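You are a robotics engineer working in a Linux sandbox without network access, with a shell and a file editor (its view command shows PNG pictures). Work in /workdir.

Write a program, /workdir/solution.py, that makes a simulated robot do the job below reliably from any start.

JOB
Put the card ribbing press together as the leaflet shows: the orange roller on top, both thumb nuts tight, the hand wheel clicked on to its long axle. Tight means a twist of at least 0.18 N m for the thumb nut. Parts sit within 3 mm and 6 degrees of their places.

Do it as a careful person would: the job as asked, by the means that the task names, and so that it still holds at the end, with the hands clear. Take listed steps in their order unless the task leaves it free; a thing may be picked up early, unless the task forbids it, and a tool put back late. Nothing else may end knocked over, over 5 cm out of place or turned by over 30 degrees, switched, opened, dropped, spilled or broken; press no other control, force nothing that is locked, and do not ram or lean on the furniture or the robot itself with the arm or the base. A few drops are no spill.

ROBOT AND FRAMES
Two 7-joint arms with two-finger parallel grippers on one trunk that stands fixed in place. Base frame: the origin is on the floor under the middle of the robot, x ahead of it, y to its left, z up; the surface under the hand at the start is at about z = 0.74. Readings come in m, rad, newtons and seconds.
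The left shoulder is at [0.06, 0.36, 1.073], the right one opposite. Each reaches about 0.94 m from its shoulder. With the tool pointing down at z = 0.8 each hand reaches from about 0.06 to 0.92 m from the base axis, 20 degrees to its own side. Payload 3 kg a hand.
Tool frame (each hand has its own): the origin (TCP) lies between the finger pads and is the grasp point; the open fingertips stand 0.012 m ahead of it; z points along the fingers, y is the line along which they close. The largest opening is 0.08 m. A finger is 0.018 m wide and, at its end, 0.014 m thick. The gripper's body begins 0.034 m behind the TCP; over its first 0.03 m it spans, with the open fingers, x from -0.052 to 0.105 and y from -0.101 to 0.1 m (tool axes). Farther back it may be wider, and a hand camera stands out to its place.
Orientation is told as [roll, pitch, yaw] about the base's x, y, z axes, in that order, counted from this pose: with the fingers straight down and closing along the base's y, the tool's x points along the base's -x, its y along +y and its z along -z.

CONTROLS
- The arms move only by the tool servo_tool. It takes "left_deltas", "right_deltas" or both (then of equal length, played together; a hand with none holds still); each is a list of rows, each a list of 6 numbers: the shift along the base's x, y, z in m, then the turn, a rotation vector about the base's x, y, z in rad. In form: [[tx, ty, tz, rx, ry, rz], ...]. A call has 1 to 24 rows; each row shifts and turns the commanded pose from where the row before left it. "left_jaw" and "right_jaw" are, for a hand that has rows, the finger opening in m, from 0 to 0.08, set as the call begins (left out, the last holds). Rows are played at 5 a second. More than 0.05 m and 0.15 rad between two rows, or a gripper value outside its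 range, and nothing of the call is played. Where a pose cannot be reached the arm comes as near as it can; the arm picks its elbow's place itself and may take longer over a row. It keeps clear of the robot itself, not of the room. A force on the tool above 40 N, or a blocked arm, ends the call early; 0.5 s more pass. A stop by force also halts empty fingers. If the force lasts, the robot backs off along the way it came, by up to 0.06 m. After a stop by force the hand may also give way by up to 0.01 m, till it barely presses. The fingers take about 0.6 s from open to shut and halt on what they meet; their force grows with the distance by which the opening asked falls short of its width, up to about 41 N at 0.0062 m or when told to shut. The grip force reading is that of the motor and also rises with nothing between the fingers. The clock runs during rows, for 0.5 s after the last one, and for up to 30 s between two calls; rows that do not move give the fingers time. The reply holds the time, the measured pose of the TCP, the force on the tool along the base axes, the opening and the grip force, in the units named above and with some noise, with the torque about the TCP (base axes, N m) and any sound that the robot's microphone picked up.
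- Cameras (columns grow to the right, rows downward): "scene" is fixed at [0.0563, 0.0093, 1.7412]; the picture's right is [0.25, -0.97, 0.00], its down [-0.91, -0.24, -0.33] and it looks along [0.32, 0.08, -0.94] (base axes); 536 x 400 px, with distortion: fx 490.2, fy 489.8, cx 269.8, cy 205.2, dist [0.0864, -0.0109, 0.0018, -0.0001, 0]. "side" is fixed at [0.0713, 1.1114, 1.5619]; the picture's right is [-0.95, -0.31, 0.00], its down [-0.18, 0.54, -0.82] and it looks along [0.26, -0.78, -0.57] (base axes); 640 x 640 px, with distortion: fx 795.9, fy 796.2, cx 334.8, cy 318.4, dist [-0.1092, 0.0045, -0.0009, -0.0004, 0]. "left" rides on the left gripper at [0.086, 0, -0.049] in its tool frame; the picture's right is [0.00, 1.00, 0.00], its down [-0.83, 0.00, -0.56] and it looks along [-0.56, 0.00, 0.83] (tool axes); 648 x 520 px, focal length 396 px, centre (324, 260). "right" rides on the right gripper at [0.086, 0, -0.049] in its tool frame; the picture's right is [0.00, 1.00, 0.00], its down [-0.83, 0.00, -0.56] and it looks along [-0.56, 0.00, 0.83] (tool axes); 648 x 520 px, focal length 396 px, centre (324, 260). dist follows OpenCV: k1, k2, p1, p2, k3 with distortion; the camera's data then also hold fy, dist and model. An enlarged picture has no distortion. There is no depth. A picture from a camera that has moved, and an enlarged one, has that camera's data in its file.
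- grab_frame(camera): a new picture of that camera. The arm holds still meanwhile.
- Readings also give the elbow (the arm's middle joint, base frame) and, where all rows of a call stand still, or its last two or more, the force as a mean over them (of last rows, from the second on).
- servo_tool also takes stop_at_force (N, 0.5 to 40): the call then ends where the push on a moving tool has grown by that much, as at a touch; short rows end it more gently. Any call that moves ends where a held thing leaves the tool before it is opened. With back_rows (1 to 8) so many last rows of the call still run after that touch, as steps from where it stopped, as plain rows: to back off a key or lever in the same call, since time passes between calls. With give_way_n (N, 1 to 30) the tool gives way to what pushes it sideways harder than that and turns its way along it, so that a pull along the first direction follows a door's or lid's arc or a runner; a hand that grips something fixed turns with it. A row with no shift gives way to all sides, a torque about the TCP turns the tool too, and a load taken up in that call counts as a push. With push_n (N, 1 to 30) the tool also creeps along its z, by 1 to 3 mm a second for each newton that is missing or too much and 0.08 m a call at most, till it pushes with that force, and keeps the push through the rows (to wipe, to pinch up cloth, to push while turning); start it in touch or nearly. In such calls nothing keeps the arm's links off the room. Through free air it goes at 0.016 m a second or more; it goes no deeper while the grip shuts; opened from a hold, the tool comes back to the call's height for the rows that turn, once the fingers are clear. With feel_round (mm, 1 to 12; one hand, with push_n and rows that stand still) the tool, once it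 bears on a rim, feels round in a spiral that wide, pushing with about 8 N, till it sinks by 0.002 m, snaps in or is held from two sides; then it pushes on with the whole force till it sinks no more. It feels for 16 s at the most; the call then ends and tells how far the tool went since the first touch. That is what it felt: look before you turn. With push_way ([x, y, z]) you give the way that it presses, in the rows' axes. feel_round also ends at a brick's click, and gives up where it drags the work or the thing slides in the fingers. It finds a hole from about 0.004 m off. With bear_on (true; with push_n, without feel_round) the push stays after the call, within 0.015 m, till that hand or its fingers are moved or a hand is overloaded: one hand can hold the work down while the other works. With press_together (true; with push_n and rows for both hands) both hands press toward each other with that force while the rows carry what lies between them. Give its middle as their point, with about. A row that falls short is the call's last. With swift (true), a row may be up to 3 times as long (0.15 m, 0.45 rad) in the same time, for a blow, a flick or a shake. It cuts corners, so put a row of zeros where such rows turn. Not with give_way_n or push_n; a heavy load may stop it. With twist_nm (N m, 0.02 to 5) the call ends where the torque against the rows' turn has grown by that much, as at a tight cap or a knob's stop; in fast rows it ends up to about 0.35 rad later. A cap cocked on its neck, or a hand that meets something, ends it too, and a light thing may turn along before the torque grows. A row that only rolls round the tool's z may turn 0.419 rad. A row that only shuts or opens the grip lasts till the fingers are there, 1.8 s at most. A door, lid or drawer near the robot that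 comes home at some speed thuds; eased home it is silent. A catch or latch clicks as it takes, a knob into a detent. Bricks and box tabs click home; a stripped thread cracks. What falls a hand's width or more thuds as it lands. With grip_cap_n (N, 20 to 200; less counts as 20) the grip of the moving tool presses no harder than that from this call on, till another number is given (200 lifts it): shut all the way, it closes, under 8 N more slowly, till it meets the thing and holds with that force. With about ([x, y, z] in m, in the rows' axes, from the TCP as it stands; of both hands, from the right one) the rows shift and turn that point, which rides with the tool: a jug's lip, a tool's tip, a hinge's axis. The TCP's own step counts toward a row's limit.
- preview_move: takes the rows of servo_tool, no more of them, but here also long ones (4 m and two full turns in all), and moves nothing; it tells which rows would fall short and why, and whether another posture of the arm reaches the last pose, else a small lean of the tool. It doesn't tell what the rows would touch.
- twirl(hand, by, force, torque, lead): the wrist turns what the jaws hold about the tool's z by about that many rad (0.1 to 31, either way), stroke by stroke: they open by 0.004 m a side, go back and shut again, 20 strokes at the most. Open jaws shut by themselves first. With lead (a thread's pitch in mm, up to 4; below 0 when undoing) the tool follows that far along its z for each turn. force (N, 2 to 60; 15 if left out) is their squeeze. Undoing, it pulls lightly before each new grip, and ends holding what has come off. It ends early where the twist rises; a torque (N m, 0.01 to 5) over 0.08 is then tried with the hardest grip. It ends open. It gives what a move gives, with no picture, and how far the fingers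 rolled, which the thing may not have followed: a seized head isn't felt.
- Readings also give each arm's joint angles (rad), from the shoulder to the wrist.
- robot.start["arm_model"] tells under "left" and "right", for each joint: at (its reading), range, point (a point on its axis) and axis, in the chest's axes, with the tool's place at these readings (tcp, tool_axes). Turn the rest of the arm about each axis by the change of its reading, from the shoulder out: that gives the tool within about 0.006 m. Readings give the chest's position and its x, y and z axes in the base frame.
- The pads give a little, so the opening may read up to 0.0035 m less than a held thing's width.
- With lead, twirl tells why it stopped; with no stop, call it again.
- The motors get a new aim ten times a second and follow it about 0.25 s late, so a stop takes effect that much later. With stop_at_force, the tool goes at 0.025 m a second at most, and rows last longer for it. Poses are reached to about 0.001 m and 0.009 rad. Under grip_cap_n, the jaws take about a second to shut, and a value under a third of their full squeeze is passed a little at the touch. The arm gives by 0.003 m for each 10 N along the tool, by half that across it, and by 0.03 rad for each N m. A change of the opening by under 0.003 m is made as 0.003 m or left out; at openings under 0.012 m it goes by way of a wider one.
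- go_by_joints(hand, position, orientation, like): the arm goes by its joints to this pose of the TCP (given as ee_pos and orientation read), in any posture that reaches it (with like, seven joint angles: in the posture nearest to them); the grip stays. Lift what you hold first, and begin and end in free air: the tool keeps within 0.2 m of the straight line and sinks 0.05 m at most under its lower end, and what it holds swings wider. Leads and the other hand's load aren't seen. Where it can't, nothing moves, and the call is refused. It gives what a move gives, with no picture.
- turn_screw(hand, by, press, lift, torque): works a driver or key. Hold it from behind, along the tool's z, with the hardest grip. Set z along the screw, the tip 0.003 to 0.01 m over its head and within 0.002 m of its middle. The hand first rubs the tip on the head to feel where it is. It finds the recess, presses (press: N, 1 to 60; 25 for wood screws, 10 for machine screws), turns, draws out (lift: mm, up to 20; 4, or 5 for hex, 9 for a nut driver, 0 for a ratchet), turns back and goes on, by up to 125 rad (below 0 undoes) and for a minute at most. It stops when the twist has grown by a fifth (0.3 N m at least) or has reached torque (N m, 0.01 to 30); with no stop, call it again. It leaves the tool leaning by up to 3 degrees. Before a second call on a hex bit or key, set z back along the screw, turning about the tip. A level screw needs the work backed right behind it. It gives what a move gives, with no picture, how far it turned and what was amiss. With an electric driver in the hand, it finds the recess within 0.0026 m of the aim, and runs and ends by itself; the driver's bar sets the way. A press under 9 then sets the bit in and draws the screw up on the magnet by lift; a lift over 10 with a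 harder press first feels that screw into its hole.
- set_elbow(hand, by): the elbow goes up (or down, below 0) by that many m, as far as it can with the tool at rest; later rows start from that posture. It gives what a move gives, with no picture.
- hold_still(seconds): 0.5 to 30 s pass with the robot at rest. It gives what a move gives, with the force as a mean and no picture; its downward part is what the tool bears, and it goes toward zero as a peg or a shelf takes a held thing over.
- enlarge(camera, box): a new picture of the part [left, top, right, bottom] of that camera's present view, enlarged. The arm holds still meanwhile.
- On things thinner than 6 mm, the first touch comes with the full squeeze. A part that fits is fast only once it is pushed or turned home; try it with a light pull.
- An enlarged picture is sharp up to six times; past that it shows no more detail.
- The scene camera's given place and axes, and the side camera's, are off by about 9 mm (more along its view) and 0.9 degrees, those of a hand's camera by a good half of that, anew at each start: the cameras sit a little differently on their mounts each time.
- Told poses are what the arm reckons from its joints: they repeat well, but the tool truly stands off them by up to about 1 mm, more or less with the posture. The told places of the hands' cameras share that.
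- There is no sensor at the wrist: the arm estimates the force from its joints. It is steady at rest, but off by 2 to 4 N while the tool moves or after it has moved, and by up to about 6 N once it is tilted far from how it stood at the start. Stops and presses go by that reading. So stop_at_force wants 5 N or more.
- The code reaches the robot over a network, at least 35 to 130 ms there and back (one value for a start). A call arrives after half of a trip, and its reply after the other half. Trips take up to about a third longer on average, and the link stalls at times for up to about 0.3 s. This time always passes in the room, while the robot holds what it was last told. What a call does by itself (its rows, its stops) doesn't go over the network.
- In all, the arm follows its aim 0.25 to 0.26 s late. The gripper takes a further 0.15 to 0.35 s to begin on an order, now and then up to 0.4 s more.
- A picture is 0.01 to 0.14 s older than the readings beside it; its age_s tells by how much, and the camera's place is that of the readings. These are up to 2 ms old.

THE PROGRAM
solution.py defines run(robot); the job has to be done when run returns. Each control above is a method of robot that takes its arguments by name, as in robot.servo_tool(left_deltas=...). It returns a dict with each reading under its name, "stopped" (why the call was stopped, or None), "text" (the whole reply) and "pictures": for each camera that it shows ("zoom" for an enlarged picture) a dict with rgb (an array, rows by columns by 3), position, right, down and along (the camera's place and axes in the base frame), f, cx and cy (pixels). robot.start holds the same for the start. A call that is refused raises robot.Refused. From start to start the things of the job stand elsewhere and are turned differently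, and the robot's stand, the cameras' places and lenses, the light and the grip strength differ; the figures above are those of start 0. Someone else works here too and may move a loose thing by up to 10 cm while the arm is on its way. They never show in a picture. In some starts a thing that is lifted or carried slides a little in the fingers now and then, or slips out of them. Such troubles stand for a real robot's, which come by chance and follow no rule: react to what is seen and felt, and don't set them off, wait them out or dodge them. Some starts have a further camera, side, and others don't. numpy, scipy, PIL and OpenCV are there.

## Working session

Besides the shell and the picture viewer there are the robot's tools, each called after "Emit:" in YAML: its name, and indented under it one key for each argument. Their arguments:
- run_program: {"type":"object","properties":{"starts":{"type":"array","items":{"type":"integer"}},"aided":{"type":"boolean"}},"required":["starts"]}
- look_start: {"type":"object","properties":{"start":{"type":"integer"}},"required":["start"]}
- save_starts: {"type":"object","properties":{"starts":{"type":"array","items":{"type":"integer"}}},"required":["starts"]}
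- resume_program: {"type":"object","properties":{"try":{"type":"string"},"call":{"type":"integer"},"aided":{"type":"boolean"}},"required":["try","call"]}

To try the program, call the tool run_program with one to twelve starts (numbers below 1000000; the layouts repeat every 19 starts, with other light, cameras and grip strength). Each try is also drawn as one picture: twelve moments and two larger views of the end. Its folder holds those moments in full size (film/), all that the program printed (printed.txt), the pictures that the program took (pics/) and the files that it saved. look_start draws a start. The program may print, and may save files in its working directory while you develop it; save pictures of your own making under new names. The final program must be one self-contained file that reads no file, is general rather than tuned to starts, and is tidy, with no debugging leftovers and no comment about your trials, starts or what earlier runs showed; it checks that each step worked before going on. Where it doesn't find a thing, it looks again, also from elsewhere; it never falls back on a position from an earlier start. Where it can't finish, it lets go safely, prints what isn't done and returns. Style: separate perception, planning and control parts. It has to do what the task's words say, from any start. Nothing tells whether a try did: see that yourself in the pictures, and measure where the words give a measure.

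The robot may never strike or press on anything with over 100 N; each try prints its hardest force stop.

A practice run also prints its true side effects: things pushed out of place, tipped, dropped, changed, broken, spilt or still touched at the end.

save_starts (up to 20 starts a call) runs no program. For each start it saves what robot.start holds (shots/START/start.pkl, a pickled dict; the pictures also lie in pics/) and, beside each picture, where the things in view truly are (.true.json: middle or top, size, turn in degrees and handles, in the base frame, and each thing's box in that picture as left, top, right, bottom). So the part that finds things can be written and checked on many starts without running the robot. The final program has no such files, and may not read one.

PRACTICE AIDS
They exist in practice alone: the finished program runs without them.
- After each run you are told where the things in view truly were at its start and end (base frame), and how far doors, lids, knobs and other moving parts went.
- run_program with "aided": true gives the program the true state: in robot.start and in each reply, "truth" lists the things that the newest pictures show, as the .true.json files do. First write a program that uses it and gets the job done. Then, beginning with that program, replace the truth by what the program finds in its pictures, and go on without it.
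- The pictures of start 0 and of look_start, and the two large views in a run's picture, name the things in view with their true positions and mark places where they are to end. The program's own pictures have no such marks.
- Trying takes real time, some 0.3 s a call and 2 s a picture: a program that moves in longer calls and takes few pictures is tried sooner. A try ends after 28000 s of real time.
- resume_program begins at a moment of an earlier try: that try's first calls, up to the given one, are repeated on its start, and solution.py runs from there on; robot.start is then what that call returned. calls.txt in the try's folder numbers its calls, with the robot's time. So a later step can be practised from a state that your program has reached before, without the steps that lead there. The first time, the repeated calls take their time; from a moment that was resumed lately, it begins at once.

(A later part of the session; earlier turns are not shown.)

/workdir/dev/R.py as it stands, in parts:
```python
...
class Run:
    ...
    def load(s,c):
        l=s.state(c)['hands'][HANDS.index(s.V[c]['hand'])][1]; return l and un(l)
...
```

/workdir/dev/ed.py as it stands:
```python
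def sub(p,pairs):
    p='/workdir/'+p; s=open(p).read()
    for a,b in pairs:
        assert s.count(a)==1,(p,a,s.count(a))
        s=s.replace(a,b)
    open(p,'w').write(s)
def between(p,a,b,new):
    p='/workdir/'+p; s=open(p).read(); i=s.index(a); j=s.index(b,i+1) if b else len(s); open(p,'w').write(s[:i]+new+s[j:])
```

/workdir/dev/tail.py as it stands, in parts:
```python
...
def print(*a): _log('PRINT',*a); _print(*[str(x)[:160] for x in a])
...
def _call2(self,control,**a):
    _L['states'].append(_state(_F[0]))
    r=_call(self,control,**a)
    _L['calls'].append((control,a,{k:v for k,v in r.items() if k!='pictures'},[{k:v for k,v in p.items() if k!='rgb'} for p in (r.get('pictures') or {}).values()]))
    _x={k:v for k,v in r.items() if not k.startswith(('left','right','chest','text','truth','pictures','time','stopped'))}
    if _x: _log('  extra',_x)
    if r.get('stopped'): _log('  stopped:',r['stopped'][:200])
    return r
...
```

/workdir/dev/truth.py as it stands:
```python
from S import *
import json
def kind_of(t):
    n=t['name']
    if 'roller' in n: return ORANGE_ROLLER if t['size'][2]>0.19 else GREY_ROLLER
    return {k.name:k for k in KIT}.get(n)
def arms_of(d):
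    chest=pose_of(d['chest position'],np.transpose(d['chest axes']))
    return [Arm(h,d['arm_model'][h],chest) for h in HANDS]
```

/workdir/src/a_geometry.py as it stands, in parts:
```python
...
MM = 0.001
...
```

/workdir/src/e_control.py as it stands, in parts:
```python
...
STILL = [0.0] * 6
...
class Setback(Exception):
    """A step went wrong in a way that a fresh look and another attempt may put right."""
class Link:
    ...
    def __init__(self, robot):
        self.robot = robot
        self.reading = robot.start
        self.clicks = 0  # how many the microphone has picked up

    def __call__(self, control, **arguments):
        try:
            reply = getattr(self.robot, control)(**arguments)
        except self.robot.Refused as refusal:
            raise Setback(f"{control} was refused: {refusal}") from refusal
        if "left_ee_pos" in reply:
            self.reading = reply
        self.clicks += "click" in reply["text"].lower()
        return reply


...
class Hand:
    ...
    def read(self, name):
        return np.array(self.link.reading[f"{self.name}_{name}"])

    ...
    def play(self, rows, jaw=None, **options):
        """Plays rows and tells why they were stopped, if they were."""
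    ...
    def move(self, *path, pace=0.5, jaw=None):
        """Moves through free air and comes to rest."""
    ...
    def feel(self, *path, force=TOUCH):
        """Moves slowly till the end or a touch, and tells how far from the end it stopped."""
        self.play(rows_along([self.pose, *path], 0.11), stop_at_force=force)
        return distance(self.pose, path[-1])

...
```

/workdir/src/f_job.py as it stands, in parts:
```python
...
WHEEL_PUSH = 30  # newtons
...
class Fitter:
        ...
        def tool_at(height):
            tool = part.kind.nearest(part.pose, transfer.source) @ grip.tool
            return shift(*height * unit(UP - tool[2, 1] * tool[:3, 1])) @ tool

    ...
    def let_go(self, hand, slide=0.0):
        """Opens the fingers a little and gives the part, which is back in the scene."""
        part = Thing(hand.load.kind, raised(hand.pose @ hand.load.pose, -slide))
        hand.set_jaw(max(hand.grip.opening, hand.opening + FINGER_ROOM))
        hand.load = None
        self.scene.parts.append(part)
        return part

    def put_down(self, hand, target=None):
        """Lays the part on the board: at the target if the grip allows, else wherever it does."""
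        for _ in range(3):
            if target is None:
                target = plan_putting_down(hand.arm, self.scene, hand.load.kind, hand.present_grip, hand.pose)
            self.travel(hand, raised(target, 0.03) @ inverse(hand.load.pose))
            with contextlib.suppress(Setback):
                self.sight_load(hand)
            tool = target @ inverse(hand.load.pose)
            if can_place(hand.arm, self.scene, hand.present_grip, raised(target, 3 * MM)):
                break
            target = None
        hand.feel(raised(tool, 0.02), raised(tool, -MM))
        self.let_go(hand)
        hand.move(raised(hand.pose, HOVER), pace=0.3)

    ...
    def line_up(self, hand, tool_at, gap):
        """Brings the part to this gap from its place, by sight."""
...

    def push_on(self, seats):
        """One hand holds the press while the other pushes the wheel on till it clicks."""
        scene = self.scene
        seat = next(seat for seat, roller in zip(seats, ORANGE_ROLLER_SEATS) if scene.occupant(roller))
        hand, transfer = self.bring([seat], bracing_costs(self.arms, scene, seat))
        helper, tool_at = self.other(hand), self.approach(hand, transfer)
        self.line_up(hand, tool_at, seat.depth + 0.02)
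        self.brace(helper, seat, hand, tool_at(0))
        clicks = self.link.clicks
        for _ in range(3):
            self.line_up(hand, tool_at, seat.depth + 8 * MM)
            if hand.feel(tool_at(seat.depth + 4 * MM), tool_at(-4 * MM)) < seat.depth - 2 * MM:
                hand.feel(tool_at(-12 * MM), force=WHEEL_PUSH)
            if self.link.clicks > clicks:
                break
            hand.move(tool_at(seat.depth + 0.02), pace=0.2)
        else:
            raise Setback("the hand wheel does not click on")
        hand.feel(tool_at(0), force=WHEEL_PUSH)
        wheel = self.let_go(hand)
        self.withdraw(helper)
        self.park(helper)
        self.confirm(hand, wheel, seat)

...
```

```bash
cd /workdir; cut -c1-200 runs/010_start3/dev.txt | head -70
```

```text
[2 652s]   extra {'taken': ''}
[2 652s] find_frame frame m=0.66 n=134 d=1.6/0.6 err [-1.3  1.   1.7] t0/0 
[2 652s] find_in_seat nut m=0.90 n=110 d=1.5/0.1 err [ 0.3 -0.6  1.1] t0/0 
[2 652s] plan_transfer hand wheel 3.9 right hold (0, 0, 0) gc 0.0 tilt 1 0 slide 0 STOPOVER (4s)
[4 666s]   extra {'taken': ''}
[4 666s] find_again wheel m=0.75 n=199 d=2.5/179.3 err [-0.1 -0.1  0.2] t90/90 
[4 666s] plan_transfer hand wheel 3.9 right hold (0, 0, 0) gc 0.0 tilt 0 0 slide 0 STOPOVER (4s)
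[6 671s]   extra {'taken': ''}
[6 671s] find_again wheel m=0.83 n=170 d=0.3/0.2 err [ 0.1  0.  -0. ] t90/90 
[8 672s]   extra {'2.22 times; it has an f, cx and cy of its own': ''}
[8 672s] fit wheel m=0.85 n=340 d=0.3/0.1 err [ 0.1 -0.1  0.3] t90/90 
[9 674s] feel reach_for short 0.8 F [0.3 1.4 0.6] 
[10 676s] set_jaw right 51.0 30.7N 
[12 678s]   extra {'taken': ''}
[12 678s] find_in_hand wheel m=0.93 n=98 d=0.8/0.4 err [ 0.3 -0.3 -0.2] t90/90 
[15 684s]   extra {'taken': ''}
[15 684s] find_in_hand wheel m=0.97 n=98 d=0.2/0.2 err [-0.3 -0.   0.2] t90/90 
[16 687s] feel put_down short 1.3 F [-0.3 -0.5  3.7] 
[18 690s] plan_transfer hand wheel 1.8 left hold (0, 0, 0) gc 0.0 tilt 15 15 slide 0  
[23 703s]   extra {'taken': ''}
[23 703s] find_again wheel m=0.90 n=172 d=1.5/0.3 err [-0.5  0.3  0.3] t90/90 
[25 705s]   extra {'2.01 times; it has an f, cx and cy of its own': ''}
[25 705s] fit wheel m=0.86 n=340 d=0.4/0.3 err [-0.4  0.6  0.6] t90/90 
[26 707s] feel reach_for short 0.5 F [-1.   1.1  0.5] 
[27 708s] set_jaw left 51.0 30.7N 
[29 710s]   extra {'taken': ''}
[29 710s] find_in_hand wheel m=0.81 n=76 d=0.7/0.5 err [-0.  -0.3 -0.2] t90/90 
[31 715s]   extra {'taken': ''}
[31 715s] find_in_hand wheel m=0.88 n=76 d=0.1/0.5 err [0.2 0.5 0.2] t90/90 
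[31 715s] find_frame frame m=0.73 n=115 d=1.7/1.1 err [0.3 1.  1.2] t0/0 
[34 718s]   extra {'taken': ''}
[34 718s] find_in_hand wheel m=0.91 n=77 d=0.1/0.9 err [-0.2  0.3  0.3] t91/90 
[34 718s] find_frame frame m=0.71 n=232 d=0.2/0.0 err [0.1 0.9 1.1] t0/0 
[34 718s] plan_brace press frame 1.4 right hold (-45, 0, 4.5) gc 0.0 tilt 30  
[36 724s]   extra {'taken': ''}
[36 724s] find_frame frame m=0.62 n=98 d=1.1/0.1 err [-0.6  0.1  1. ] t0/0 
[37 727s] feel brace short 1.1 F [-1.   0.3  1.7] 
[38 729s] set_jaw right 55.8 30.9N 
[40 731s]   extra {'taken': ''}
[40 731s] find_in_hand wheel m=0.91 n=76 d=0.2/0.6 err [0.1 0.1 0.9] t89/89 
[40 731s] find_frame frame m=0.80 n=116 d=0.5/0.6 err [-1.1  0.4  1.1] t0/0 
[43 734s]   extra {'taken': ''}
[43 734s] find_in_hand wheel m=0.95 n=76 d=0.1/0.3 err [-0.1  0.   0.4] t91/90 
[43 734s] find_frame frame m=0.71 n=283 d=1.6/0.6 err [0.2 1.3 1.4] t0/0 
[44 736s] feel push_on short 2.1 F [ 2.8  9.2 -0.2] 
[45 737s]   extra {'heard': 'snap'}
[45 737s] feel push_on short 8.8 F [ 5.2 21.8 -1.4] 
[46 739s]   extra {'heard': 'pop'}
[49 742s]   extra {'taken': ''}
[49 742s] find_in_hand wheel m=0.88 n=76 d=0.2/0.0 err [-0.1  0.2  0.2] t90/89 
[49 742s] find_frame frame m=0.69 n=130 d=1.4/0.1 err [-0.1 -0.   1.1] t0/0 
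[52 746s]   extra {'taken': ''}
[52 746s] find_in_hand wheel m=0.96 n=76 d=0.2/0.1 err [-0.4 -0.2  0.4] t90/89 
[52 746s] find_frame frame m=0.69 n=287 d=0.7/0.2 err [0.4 0.5 1.2] t0/0 
[53 748s] feel push_on short 3.0 F [2.4 7.  0.2] 
[54 749s]   extra {'heard': 'snap'}
[54 749s] feel push_on short 9.5 F [ 5.3 23.   0.9] 
[55 751s]   extra {'heard': 'pop'}
[58 754s]   extra {'taken': ''}
[58 754s] find_in_hand wheel m=0.86 n=76 d=0.2/0.2 err [-0.2  0.8  0.7] t90/90 
[58 754s] find_frame frame m=0.71 n=130 d=0.7/0.4 err [-0.3  0.3  1. ] t0/0 
[61 757s]   extra {'taken': ''}
[61 757s] find_in_hand wheel m=0.93 n=76 d=0.1/0.1 err [0.2 0.3 0. ] t90/89 
[61 757s] find_frame frame m=0.74 n=275 d=0.3/0.3 err [0.  0.3 1.1] t0/0 
[62 759s] feel push_on short 3.4 F [2.4 6.6 1.2] 
[63 761s]   extra {'heard': 'snap'}
[63 761s] feel push_on short 9.4 F [ 5.2 23.6 -1.4] 
[64 763s]   extra {'heard': 'pop'}
[65 764s] Traceback (most recent call last):
  File "solution.py", line 2148, in run
```

```bash
cd /workdir && python - <<'E'
import pickle,numpy as np
L=pickle.load(open('/workdir/runs/010_start3/log.pkl','rb'))
for i in (43,44,45,46):
    c=L['calls'][i-1]; print(i,c[0],{k:(np.sum(v,0).round(4).tolist(),len(v)) if 'deltas' in k else v for k,v in c[1].items()})
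    print([l for l in c[2]['text'].split('\n') if not l.startswith(('right','chest','left_j','left_el','left_o','left_g'))])
print(L['calls'][41][2]['left_ee_pos'])
E
```

```text
43 grab_frame {'camera': 'left'}
['taken']
44 servo_tool {'left_deltas': ([-0.0086, -0.0255, 0.0003, 0.0109, -0.0035, 0.0116], 7), 'stop_at_force': 8}
['time: 736.0', 'left_ee_pos: [0.6663, 0.1485, 0.8259]', 'left_wrist_force: [2.8, 9.2, -0.2]', 'left_ft_torque: [-0.29, 0.14, 0.0]', "left joints allow a turn about the tool's z of: [2.618, -4.014]"]
45 servo_tool {'left_deltas': ([-0.0031, -0.0096, 0.0005, -0.0062, 0.002, 0.0006], 4), 'stop_at_force': 30}
['time: 737.4', 'left_ee_pos: [0.6661, 0.1472, 0.8263]', 'left_wrist_force: [5.2, 21.8, -1.4]', 'left_ft_torque: [-0.12, -0.03, -0.06]', "left joints allow a turn about the tool's z of: [2.618, -4.014]", 'heard: snap']
46 servo_tool {'left_deltas': ([0.0117, 0.0374, -0.0, -0.0053, 0.0017, -0.0044], 7)}
['time: 739.4', 'left_ee_pos: [0.6737, 0.174, 0.8271]', 'left_wrist_force: [-0.3, -0.3, 2.1]', 'left_ft_torque: [0.29, -0.18, -0.21]', "left joints allow a turn about the tool's z of: [2.618, -4.189]", 'heard: pop']
[0.6742, 0.172, 0.826]
```

```bash
cd /workdir && python - <<'E'
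import pickle,numpy as np
L=pickle.load(open('/workdir/runs/008_start3/log.pkl','rb'))
for i in (14,16,17,18):
    c=L['calls'][i-1]; print(i,c[0],{k:(np.sum(v,0).round(4).tolist(),len(v)) if 'deltas' in k else v for k,v in c[1].items()})
    print([l for l in c[2]['text'].split('\n') if not l.startswith(('left','chest','right_j','right_el','right_op','right_g'))])
E
```

```text
14 servo_tool {'right_deltas': ([-0.0002, 0.0007, 0.0009, -0.003, -0.0024, -0.0014], 8)}
['time: 403.4', 'right_ee_pos: [0.6315, -0.0267, 0.878]', 'right_orientation: [0.005, 0.003, 0.496]', 'right_wrist_force: [0.4, 0.0, 0.3]', 'right_ft_torque: [0.04, 0.01, 0.08]', "right joints allow a turn about the tool's z of: [2.443, -4.189]"]
16 servo_tool {'right_deltas': ([-0.0017, 0.0, -0.0054, -0.0027, -0.0043, -0.0025], 24), 'stop_at_force': 8}
['time: 409.0', 'right_ee_pos: [0.6291, -0.0269, 0.8737]', 'right_orientation: [-0.002, -0.003, 0.496]', 'right_wrist_force: [0.5, 0.4, 1.6]', 'right_ft_torque: [-0.12, 0.15, 0.07]', "right joints allow a turn about the tool's z of: [2.443, -4.189]"]
17 servo_tool {'right_deltas': ([0.0, 0.0, -0.0083, -0.0, -0.0, -0.0], 24), 'stop_at_force': 8}
['time: 414.3', 'right_ee_pos: [0.6293, -0.0267, 0.8693]', 'right_orientation: [-0.002, -0.005, 0.496]', 'right_wrist_force: [-0.7, -1.5, 6.7]', 'right_ft_torque: [-0.05, 0.19, 0.18]', "right joints allow a turn about the tool's z of: [2.443, -4.189]"]
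18 servo_tool {'right_deltas': ([0.0, 0.0, -0.0009, -0.0, -0.0, -0.0], 3), 'stop_at_force': 8}
['time: 415.5', 'right_ee_pos: [0.6294, -0.0266, 0.8693]', 'right_orientation: [-0.002, -0.005, 0.496]', 'right_wrist_force: [-1.3, -2.2, 8.6]', 'right_ft_torque: [-0.05, 0.2, 0.17]', "right joints allow a turn about the tool's z of: [2.443, -4.189]"]
```

```bash
cd /workdir/dev && python - <<'E'
from ed import *
sub('src/e_control.py',[('''        self.clicks += "click" in reply["text"].lower()
''','''        self.heard += reply.get("heard") or ""
'''),('''        self.clicks = 0  # how many the microphone has picked up
''','''        self.heard = ""  # the sounds that the microphone has picked up
''')])
between('src/f_job.py','''        clicks = self.link.clicks''','''        wheel = self.let_go(hand)''','''        for _ in range(3):
            self.line_up(hand, tool_at, seat.depth + 8 * MM)
            if self.click_on(hand, tool_at, seat.depth):
                break
            hand.move(tool_at(seat.depth + 0.02), pace=0.2)
        else:
            raise Setback("the hand wheel does not click on")
        for _ in range(2):
            hand.move(tool_at(0), pace=0.1)  # draws the roller back to the middle of its play
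''')
sub('src/f_job.py',[('''    def push_on(self, seats):''','''    def click_on(self, hand, tool_at, depth):
        """Slides the wheel over the axle and pushes harder step by step. Tells whether it clicked."""
        def clicked():
            return "snap" in self.link.heard or "click" in self.link.heard

        self.link.heard = ""
        if hand.feel(tool_at(depth + 4 * MM), tool_at(-4 * MM)) > depth - 2 * MM:
            return False
        step, steps = np.r_[(tool_at(0) - tool_at(3 * MM))[:3, 3], 0, 0, 0], 0
        while not clicked() and steps < 9 and np.linalg.norm(hand.read("wrist_force")) < WHEEL_PUSH:
            if hand.play([step.tolist(), STILL]):
                return clicked()
            steps += 1
        hand.play([(-step).tolist()] * steps)
        return clicked()

    def push_on(self, seats):''')])
sub('dev/tail.py',[("not k.startswith(('left'","v!='' and not k.startswith(('left'")])
E
cd ..
python dev/build.py
```

```text
(no output)
```

Emit:
run_program:
  starts: [19,20,21,24]
  aided: true

```text
start 19: the program ran to its end; ended at 247 s after 164 calls; force stops 0; side effects: none; picture: runs/011_start19/film.png
truly, at the start (base frame, m): press frame middle [0.484, 0.109, 0.802], turned -89.0 degrees; bearing block middle [0.569, 0.462, 0.763], turned 138.0 degrees; bearing block middle [0.277, 0.354, 0.763], turned 74.0 degrees; bearing block middle [0.582, 0.236, 0.763], turned -116.0 degrees; bearing block middle [0.272, 0.304, 0.763], turned 58.0 degrees; ribbed roller middle [0.364, 0.377, 0.765], turned 0.0 degrees; ribbed roller middle [0.374, -0.172, 0.765], turned 6.0 degrees; feed platform middle [0.456, 0.443, 0.777], turned -16.0 degrees; feed platform middle [0.587, -0.173, 0.777], turned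 17.0 degrees; top plate middle [0.352, 0.037, 0.756], turned 89.0 degrees; thumb nut middle [0.362, 0.251, 0.755], turned 39.0 degrees; thumb nut middle [0.277, 0.097, 0.755], turned -108.0 degrees; hand wheel middle [0.46, -0.222, 0.776], turned -92.0 degrees; ribbing press leaflet middle [0.765, 0.145, 0.873], turned -87.0 degrees; folded teal t-shirt middle [0.596, -0.482, 0.771], turned -89.0 degrees; folded teal t-shirt middle [0.599, -0.478, 0.75], turned -91.0 degrees
truly, at the end (base frame, m): press frame middle [0.484, 0.109, 0.802], turned -89.0 degrees; bearing block middle [0.485, 0.034, 0.787], turned 91.0 degrees; bearing block middle [0.277, 0.354, 0.763], turned 74.0 degrees; bearing block middle [0.483, 0.184, 0.787], turned -89.0 degrees; bearing block middle [0.482, 0.183, 0.817], turned 91.0 degrees; ribbed roller middle [0.485, 0.11, 0.792], turned 1.0 degrees; ribbed roller middle [0.374, -0.172, 0.765], turned 6.0 degrees; feed platform middle [0.437, 0.108, 0.791], turned -89.0 degrees; feed platform middle [0.531, 0.109, 0.791], turned 91.0 degrees; top plate middle [0.352, 0.037, 0.756], turned 89.0 degrees; thumb nut middle [0.362, 0.251, 0.755], turned 39.0 degrees; thumb nut middle [0.277, 0.097, 0.755], turned -108.0 degrees; hand wheel middle [0.46, -0.222, 0.776], turned -104.0 degrees; black project board middle [0.424, 0.108, 0.751], turned -89.0 degrees
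Setback: the right hand fell short
Setback: the right hand fell short
Setback: the right hand fell short
Setback: the right hand fell short
Setback: the right hand fell short
Setback: the right hand fell short
Setback: the right hand fell short
Not finished. Still to be fitted: top plate, orange roller, hand wheel, bearing block, thumb nut
Setback: the right hand fell short
Setback: the right hand fell short
Setback: the right hand fell short
Setback: the right hand fell short
Setback: the right hand fell short
Setback: the right hand fell short
Setback: the right hand fell short

start 20: the program ran to its end; ended at 1213 s after 372 calls; force stops 0; side effects: none; picture: runs/011_start20/film.png
truly, at the start (base frame, m): press frame middle [0.6, -0.016, 0.802], turned -6.0 degrees; bearing block middle [0.551, -0.144, 0.763], turned -126.0 degrees; bearing block middle [0.424, 0.124, 0.763], turned -29.0 degrees; bearing block middle [0.397, 0.241, 0.763], turned -76.0 degrees; bearing block middle [0.559, 0.107, 0.763], turned -138.0 degrees; ribbed roller middle [0.466, 0.266, 0.765], turned -1.0 degrees; ribbed roller middle [0.457, -0.283, 0.765], turned 5.0 degrees; feed platform middle [0.625, 0.382, 0.777], turned -27.0 degrees; feed platform middle [0.671, -0.383, 0.777], turned 35.0 degrees; top plate middle [0.426, -0.003, 0.756], turned -91.0 degrees; thumb nut middle [0.409, -0.133, 0.755], turned 95.0 degrees; thumb nut middle [0.592, -0.217, 0.755], turned -44.0 degrees; hand wheel middle [0.541, -0.335, 0.776], turned -91.0 degrees; black project board middle [0.516, -0.004, 0.751], turned -91.0 degrees; ribbing press leaflet middle [0.852, 0.006, 0.873], turned -100.0 degrees
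truly, at the end (base frame, m): press frame middle [0.599, -0.016, 0.802], turned -5.0 degrees; bearing block middle [0.674, -0.023, 0.787], turned 175.0 degrees; bearing block middle [0.525, -0.009, 0.787], turned -5.0 degrees; bearing block middle [0.525, -0.009, 0.817], turned -5.0 degrees; bearing block middle [0.674, -0.023, 0.817], turned 175.0 degrees; ribbed roller middle [0.599, -0.016, 0.792], turned -95.0 degrees; ribbed roller middle [0.59, -0.014, 0.822], turned 85.0 degrees; feed platform middle [0.595, -0.063, 0.791], turned 176.0 degrees; feed platform middle [0.604, 0.031, 0.791], turned 175.0 degrees; top plate middle [0.599, -0.016, 0.84], turned 175.0 degrees; thumb nut middle [0.676, -0.004, 0.855], turned 96.0 degrees; thumb nut middle [0.523, -0.028, 0.855], turned -34.0 degrees; hand wheel middle [0.496, -0.005, 0.822], turned -95.0 degrees
Setback: the bearing block is not where it was
Setback: stopped in row 5 (left hand): the held thing left the tool; the commanded pose is now the measured one
The press is assembled.

start 21: the program ran to its end; ended at 841 s after 278 calls; force stops 0; side effects: none; picture: runs/011_start21/film.png
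truly, at the start (base frame, m): press frame middle [0.542, 0.114, 0.802], turned -89.0 degrees; bearing block middle [0.354, 0.445, 0.763], turned -30.0 degrees; bearing block middle [0.608, 0.388, 0.763], turned -112.0 degrees; bearing block middle [0.458, 0.523, 0.763], turned -171.0 degrees; bearing block middle [0.5, 0.345, 0.763], turned -106.0 degrees; ribbed roller middle [0.424, 0.383, 0.765], turned -3.0 degrees; ribbed roller middle [0.429, -0.166, 0.765], turned 4.0 degrees; feed platform middle [0.6, 0.493, 0.777], turned -18.0 degrees; feed platform middle [0.551, -0.059, 0.777], turned 140.0 degrees; top plate middle [0.33, 0.273, 0.756], turned 73.0 degrees; thumb nut middle [0.643, 0.332, 0.755], turned 96.0 degrees; thumb nut middle [0.363, -0.067, 0.755], turned -21.0 degrees; hand wheel middle [0.514, -0.216, 0.776], turned -93.0 degrees; black project board middle [0.482, 0.113, 0.751], turned -89.0 degrees; ribbing press leaflet middle [0.793, 0.158, 0.873], turned -85.0 degrees
truly, at the end (base frame, m): press frame middle [0.541, 0.114, 0.802], turned -89.0 degrees; bearing block middle [0.542, 0.039, 0.817], turned 91.0 degrees; bearing block middle [0.54, 0.19, 0.787], turned -89.0 degrees; bearing block middle [0.54, 0.19, 0.817], turned 91.0 degrees; bearing block middle [0.542, 0.039, 0.787], turned -89.0 degrees; ribbed roller middle [0.541, 0.114, 0.792], turned -179.0 degrees; ribbed roller middle [0.541, 0.105, 0.822], turned 1.0 degrees; feed platform middle [0.495, 0.114, 0.791], turned -89.0 degrees; feed platform middle [0.587, 0.114, 0.791], turned 90.0 degrees; top plate middle [0.542, 0.115, 0.84], turned 91.0 degrees; thumb nut middle [0.52, 0.189, 0.855], turned 68.0 degrees; thumb nut middle [0.561, 0.04, 0.855], turned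 -8.0 degrees; hand wheel middle [0.543, 0.011, 0.822], turned 1.0 degrees
The press is assembled.

start 24: the program ran to its end; ended at 954 s after 377 calls; force stops 0; side effects: none; picture: runs/011_start24/film.png
truly, at the start (base frame, m): press frame middle [0.556, 0.056, 0.802], turned -2.0 degrees; bearing block middle [0.394, 0.25, 0.763], turned 170.0 degrees; bearing block middle [0.571, 0.543, 0.76], turned -13.0 degrees; bearing block middle [0.442, 0.234, 0.763], turned 136.0 degrees; bearing block middle [0.275, 0.159, 0.753], turned 161.0 degrees; ribbed roller middle [0.42, 0.37, 0.765], turned 1.0 degrees; ribbed roller middle [0.42, -0.179, 0.765], turned 6.0 degrees; feed platform middle [0.345, 0.367, 0.777], turned -115.0 degrees; feed platform middle [0.519, -0.153, 0.777], turned -167.0 degrees; top plate middle [0.389, 0.052, 0.756], turned 86.0 degrees; thumb nut middle [0.502, 0.472, 0.755], turned -90.0 degrees; thumb nut middle [0.312, -0.103, 0.755], turned 179.0 degrees; hand wheel middle [0.505, -0.23, 0.776], turned -92.0 degrees; ribbing press leaflet middle [0.792, 0.155, 0.873], turned -92.0 degrees; black project board middle [0.475, 0.1, 0.751], turned -90.0 degrees; folded teal t-shirt middle [0.645, -0.482, 0.771], turned -89.0 degrees
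truly, at the end (base frame, m): press frame middle [0.556, 0.056, 0.802], turned -2.0 degrees; bearing block middle [0.481, 0.06, 0.817], turned 178.0 degrees; bearing block middle [0.481, 0.059, 0.787], turned 178.0 degrees; bearing block middle [0.631, 0.053, 0.787], turned 178.0 degrees; bearing block middle [0.631, 0.054, 0.817], turned -2.0 degrees; ribbed roller middle [0.557, 0.056, 0.792], turned 88.0 degrees; ribbed roller middle [0.546, 0.057, 0.822], turned -92.0 degrees; feed platform middle [0.557, 0.103, 0.791], turned 178.0 degrees; feed platform middle [0.554, 0.01, 0.791], turned 177.0 degrees; top plate middle [0.555, 0.056, 0.84], turned 177.0 degrees; thumb nut middle [0.48, 0.04, 0.855], turned -155.0 degrees; thumb nut middle [0.631, 0.073, 0.855], turned -170.0 degrees; hand wheel middle [0.452, 0.061, 0.822], turned 88.0 degrees
Setback: the bearing block is not where it was
The press is assembled.
Setback: the left hand fell short
Setback: the left hand fell short
Setback: the left hand fell short
Setback: the left hand fell short
Setback: the left hand fell short
Setback: the left hand fell short
Setback: the left hand fell short
```

```bash
cd /workdir; for d in runs/011_*; do echo == $d; grep -E "PRINT|stopped|heard|Error|STOPOVER|NONE|END" $d/dev.txt | cut -c1-170 | head -40; done
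```

```text
== runs/011_start19
[138 225s] PRINT Setback: the right hand fell short
[140 228s] PRINT Setback: the right hand fell short
[142 230s] PRINT Setback: the right hand fell short
[144 231s] PRINT Setback: the right hand fell short
[146 233s] PRINT Setback: the right hand fell short
[148 234s] PRINT Setback: the right hand fell short
[150 236s] PRINT Setback: the right hand fell short
[150 236s] PRINT Not finished. Still to be fitted: top plate, orange roller, hand wheel, bearing block, thumb nut
[152 238s] PRINT Setback: the right hand fell short
[154 239s] PRINT Setback: the right hand fell short
[156 241s] PRINT Setback: the right hand fell short
[158 242s] PRINT Setback: the right hand fell short
[160 244s] PRINT Setback: the right hand fell short
[162 245s] PRINT Setback: the right hand fell short
[164 247s] PRINT Setback: the right hand fell short
[164 247s] END
== runs/011_start20
[42 63s] PRINT Setback: the bearing block is not where it was
[144 238s]   stopped: stopped in row 5 (left hand): the held thing left the tool; the commanded pose is now the measured one
[144 238s] PRINT Setback: stopped in row 5 (left hand): the held thing left the tool; the commanded pose is now the measured one
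[220 358s] plan_transfer hand wheel 5.1 right hold (0, 0, 0) gc 0.0 tilt 1 0 slide 0 STOPOVER (3s)
[220 358s] plan_transfer NONE (8s)
[272 469s]   stopped: stopped in row 5 (left hand): the force on the tool changed by as much as was asked; the commanded pose now lies on the row's line, as far along as 
[282 666s]   stopped: the twist at the wrist rose to the torque asked for
[300 694s]   stopped: stopped in row 4 (right hand): the force on the tool changed by as much as was asked; the commanded pose now lies on the row's line, as far along as
[319 1102s]   stopped: the twist at the wrist rose to the torque asked for
[322 1104s] plan_transfer hand wheel 5.5 right hold (0, 0, 0) gc 0.0 tilt 1 0 slide 0 STOPOVER (3s)
[361 1190s]   extra {'heard': 'snap'}
[370 1204s] PRINT The press is assembled.
[372 1213s] END
== runs/011_start21
[151 236s] plan_transfer hand wheel 3.7 right hold (0, 0, 0) gc 0.0 tilt 1 0 slide 0 STOPOVER (4s)
[203 347s]   stopped: stopped in row 4 (left hand): the force on the tool changed by as much as was asked; the commanded pose now lies on the row's line, as far along as 
[213 538s]   stopped: the twist at the wrist rose to the torque asked for
[229 559s]   stopped: stopped in row 5 (left hand): the force on the tool changed by as much as was asked; the commanded pose now lies on the row's line, as far along as 
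[239 766s]   stopped: the twist at the wrist rose to the torque asked for
[268 821s]   extra {'heard': 'snap'}
[277 836s] PRINT The press is assembled.
[278 841s] END
== runs/011_start24
[42 65s] PRINT Setback: the bearing block is not where it was
[168 274s] plan_transfer bearing block 7.2 right hold (9, 0, 8) gc 0.5 tilt 2 0 slide 0 STOPOVER (16s)
[181 311s] plan_transfer bearing block 4.7 right hold (9, 0, 8) gc 0.5 tilt 30 60 slide 0 STOPOVER (4s)
[211 358s] plan_transfer NONE (8s)
[211 358s] plan_transfer hand wheel 5.3 left hold (0, 0, 0) gc 0.0 tilt 1 0 slide 0 STOPOVER (3s)
[262 461s]   stopped: stopped in row 5 (left hand): the force on the tool changed by as much as was asked; the commanded pose now lies on the row's line, as far along as 
[272 632s]   stopped: the twist at the wrist rose to the torque asked for
[291 658s]   stopped: stopped in row 5 (left hand): the force on the tool changed by as much as was asked; the commanded pose now lies on the row's line, as far along as 
[301 817s]   stopped: the twist at the wrist rose to the torque asked for
[304 819s] plan_transfer hand wheel 5.5 left hold (0, 0, 0) gc 0.0 tilt 1 0 slide 0 STOPOVER (3s)
[347 917s]   stopped: stopped in row 7 (left hand): the force on the tool changed by as much as was asked; the commanded pose now lies on the row's line, as far along as 
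[349 919s]   extra {'heard': 'snap'}
[359 934s] PRINT The press is assembled.
[362 940s] PRINT Setback: the left hand fell short
[365 943s] PRINT Setback: the left hand fell short
[368 946s] PRINT Setback: the left hand fell short
[371 948s] PRINT Setback: the left hand fell short
[373 950s] PRINT Setback: the left hand fell short
[375 952s] PRINT Setback: the left hand fell short
[377 954s] PRINT Setback: the left hand fell short
[377 954s] END
```

```bash
cd /workdir && cat > dev/calls.py <<'E'
import sys; sys.path.insert(0,'/workdir/dev')
from R import *
r=Run(os.path.basename(glob.glob('/workdir/runs/'+sys.argv[1])[0]))
for i in range(int(sys.argv[2]),int(sys.argv[3])+1):
    c=r.L['calls'][i-1]; a=c[1]; h=a.get('hand') or ('left' if 'left_deltas' in a else 'right')
    if h+'_ee_pos' not in c[2]: print(i,c[0]); continue
    d=a.get(h+'_deltas')
    print(i,c[0],h,(len(d),np.sum(d,0).round(3).tolist()) if d else '',{k:v for k,v in a.items() if 'deltas' not in k and k not in('hand','like')},'->',c[2][h+'_ee_pos'],c[2][h+'_orientation'],'q',c[2][h+'_joint angles'],'F',c[2][h+'_wrist_force'],'o',c[2][h+'_opening'],[l[:150] for l in c[2]['text'].split('\n') if not l.startswith(('right','left','chest','time'))] or '')
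E
python dev/calls.py 011_start19 126 140; python dev/calls.py 011_start24 352 365; python - <<'E'
import pickle
m=pickle.load(open('/workdir/runs/011_start19/log.pkl','rb'))['model']; print(m['left']['range'],m['right']['range'])
E
```

```text
126 servo_tool right (1, [0.0, 0.0, 0.0, 0.0, 0.0, 0.0]) {'right_jaw': 0.0} -> [0.2727, 0.3036, 0.7734] [-0.011, 0.262, -0.578] q [0.791, 0.942, 0.497, 1.599, -0.223, 0.658, 1.848] F [0.7, -0.5, 0.2] o 0.026 
127 servo_tool right (5, [0.0, 0.0, 0.025, 0.0, 0.0, 0.0]) {} -> [0.2722, 0.3038, 0.7981] [-0.012, 0.262, -0.578] q [0.778, 0.894, 0.511, 1.618, -0.206, 0.689, 1.85] F [2.1, -0.7, -1.6] o 0.026 
128 grab_frame
129 servo_tool right (11, [0.21, -0.12, 0.119, -0.001, -0.009, 0.593]) {} -> [0.4828, 0.1839, 0.9173] [-0.005, 0.255, 0.01] q [0.41, 0.798, 0.618, 1.417, -0.248, 1.213, 1.005] F [0.2, -0.8, -1.1] o 0.026 
130 grab_frame
131 servo_tool right (4, [-0.0, 0.0, -0.045, -0.002, 0.002, 0.003]) {} -> [0.483, 0.1838, 0.8721] [-0.006, 0.257, 0.019] q [0.428, 0.859, 0.588, 1.429, -0.269, 1.143, 0.995] F [0.5, -1.4, -0.7] o 0.026 
132 grab_frame
133 servo_tool right (11, [-0.001, 0.0, -0.044, -0.006, 0.015, -0.01]) {'stop_at_force': 8} -> [0.483, 0.1839, 0.8286] [-0.014, 0.272, 0.007] q [0.433, 0.942, 0.585, 1.405, -0.304, 1.107, 1.009] F [2.5, 0.1, -2.1] o 0.026 
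134 servo_tool right (1, [0.0, 0.0, 0.0, 0.0, 0.0, 0.0]) {'right_jaw': 0.036000000000000004} -> [0.4815, 0.1838, 0.8286] [-0.007, 0.278, 0.009] q [0.428, 0.941, 0.588, 1.412, -0.297, 1.103, 1.004] F [1.3, 1.1, -1.0] o 0.0359 
135 servo_tool right (7, [0.0, 0.0, 0.06, 0.0, 0.0, 0.0]) {} -> [0.4817, 0.1842, 0.8886] [-0.009, 0.278, 0.009] q [0.412, 0.85, 0.614, 1.41, -0.257, 1.192, 1.002] F [-1.1, 0.7, 1.2] o 0.0359 
136 grab_frame
137 servo_tool right (9, [-0.205, 0.17, -0.045, -0.027, -0.28, -0.287]) {'right_jaw': 0.036000000000000004} -> [0.2841, 0.3503, 0.8453] [-0.005, 0.005, -0.283] q [0.593, 1.311, 1.175, 1.229, -1.171, 1.307, 1.997] F [0.1, -1.2, -0.6] o 0.0359 
138 servo_tool right (3, [-0.008, 0.004, -0.002, 0.006, -0.001, -0.003]) {} -> [0.2842, 0.3502, 0.8453] [-0.005, 0.007, -0.283] q [0.592, 1.311, 1.176, 1.229, -1.171, 1.306, 1.995] F [0.1, -1.1, -0.6] o 0.0359 
139 servo_tool right (7, [0.0, 0.0, 0.06, 0.0, 0.0, 0.0]) {} -> [0.284, 0.3498, 0.8754] [-0.005, 0.007, -0.283] q [0.532, 1.541, 1.555, 1.222, -1.529, 1.569, 2.035] F [0.6, -1.5, -1.2] o 0.0359 
140 servo_tool right (5, [0.0, 0.0, 0.03, 0.0, 0.0, 0.0]) {} -> [0.2842, 0.3498, 0.8753] [-0.005, 0.007, -0.283] q [0.532, 1.541, 1.555, 1.22, -1.529, 1.569, 2.035] F [0.6, -1.4, -1.1] o 0.0359 
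352 servo_tool left (3, [0.0, -0.0, -0.0, 0.002, 0.001, 0.005]) {} -> [0.4501, 0.0603, 0.8252] [-0.002, -0.511, -0.037] q [1.527, 0.635, -0.878, 2.135, -2.597, -0.218, -2.841] F [-0.1, -0.5, -0.3] o 0.051 
353 servo_tool left (1, [0.0, 0.0, 0.0, 0.0, 0.0, 0.0]) {'left_jaw': 0.062400000000000004} -> [0.4499, 0.0604, 0.8258] [-0.002, -0.511, -0.037] q [1.529, 0.635, -0.878, 2.135, -2.597, -0.218, -2.841] F [-0.1, 0.0, 0.9] o 0.0622 
354 servo_tool right (1, [0.0, 0.0, 0.0, 0.0, 0.0, 0.0]) {'right_jaw': 0.0659} -> [0.6023, 0.0542, 0.847] [0.002, 0.523, -0.044] q [0.236, 1.068, 0.562, 1.096, -0.164, 1.491, 0.733] F [-1.0, 1.0, 3.3] o 0.0657 
355 servo_tool right (7, [0.0, 0.0, 0.06, 0.0, 0.0, 0.0]) {} -> [0.6022, 0.0542, 0.9071] [0.002, 0.523, -0.044] q [0.23, 0.988, 0.576, 1.082, -0.134, 1.578, 0.747] F [-0.9, -0.1, 0.5] o 0.0657 
356 servo_tool right (24, [-0.332, -0.774, 0.173, -0.231, -0.409, -0.975]) {} -> [0.2698, -0.7202, 1.0792] [0.0, -0.002, -1.0] q [-1.044, -0.405, 0.0, 2.471, 0.0, 1.073, -0.045] F [-0.7, -0.4, -0.3] o 0.0657 
357 servo_tool right (1, [0.0, 0.0, 0.0, 0.0, 0.0, 0.0]) {} -> [0.2697, -0.72, 1.0799] [-0.002, -0.002, -0.998] q [-1.044, -0.405, 0.002, 2.47, -0.002, 1.075, -0.042] F [-1.5, -0.6, -0.5] o 0.0657 
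358 servo_tool left (7, [0.0, 0.0, 0.06, 0.0, 0.0, 0.0]) {} -> [0.4492, 0.0607, 0.8858] [-0.002, -0.51, -0.037] q [1.733, 0.614, -1.15, 2.155, -2.478, -0.36, -2.986] F [2.6, -2.2, 1.9] o 0.0622 
359 grab_frame
360 servo_tool left (22, [-0.179, 0.659, 0.194, -0.249, 0.228, 1.144]) {} -> [0.5637, 0.3375, 0.9483] [0.211, -0.48, 0.342] q [1.159, 0.63, -1.161, 1.967, -2.857, -0.574, -2.786] F [0.4, -2.2, 0.6] o 0.0622 
361 servo_tool left (24, [-0.182, 0.237, 0.081, -0.288, 0.154, 0.366]) {} -> [0.5116, 0.4025, 0.9722] [0.138, -0.426, 0.465] q [1.227, 0.454, -1.358, 2.142, -2.876, -0.567, -2.878] F [1.6, -0.8, -0.5] o 0.0622 
362 servo_tool left (16, [-0.112, 0.146, 0.05, -0.178, 0.095, 0.226]) {} -> [0.491, 0.428, 0.9815] [0.106, -0.411, 0.515] q [1.292, 0.396, -1.487, 2.203, -2.876, -0.565, -2.923] F [1.6, -1.0, 1.7] o 0.0622 
363 servo_tool left (11, [-0.221, 0.292, 0.099, -0.339, 0.182, 0.497]) {} -> [0.4887, 0.4385, 0.9829] [0.106, -0.412, 0.532] q [1.276, 0.393, -1.499, 2.204, -2.876, -0.567, -2.934] F [1.3, -1.1, 2.6] o 0.0622 
364 servo_tool left (24, [-0.184, 0.236, 0.081, -0.305, 0.19, 0.369]) {} -> [0.4711, 0.4571, 0.9904] [0.075, -0.4, 0.574] q [1.349, 0.351, -1.63, 2.246, -2.875, -0.571, -2.974] F [0.7, 0.6, 0.5] o 0.0622 
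365 servo_tool left (6, [-0.035, 0.045, 0.016, -0.058, 0.036, 0.071]) {} -> [0.4624, 0.4675, 0.9923] [0.063, -0.393, 0.586] q [1.381, 0.328, -1.691, 2.267, -2.876, -0.569, -3.0] F [0.6, -0.6, 0.1] o 0.0622 
[[-2.86234, 2.86234], [-1.72788, 1.72788], [-2.86234, 2.86234], [0.10472, 3.03687], [-2.86234, 2.86234], [-0.57596, 3.12414], [-3.64774, 2.07694]] [[-2.86234, 2.86234], [-1.72788, 1.72788], [-2.86234, 2.86234], [0.10472, 3.03687], [-2.86234, 2.86234], [-0.57596, 3.12414], [-3.64774, 2.07694]]
```

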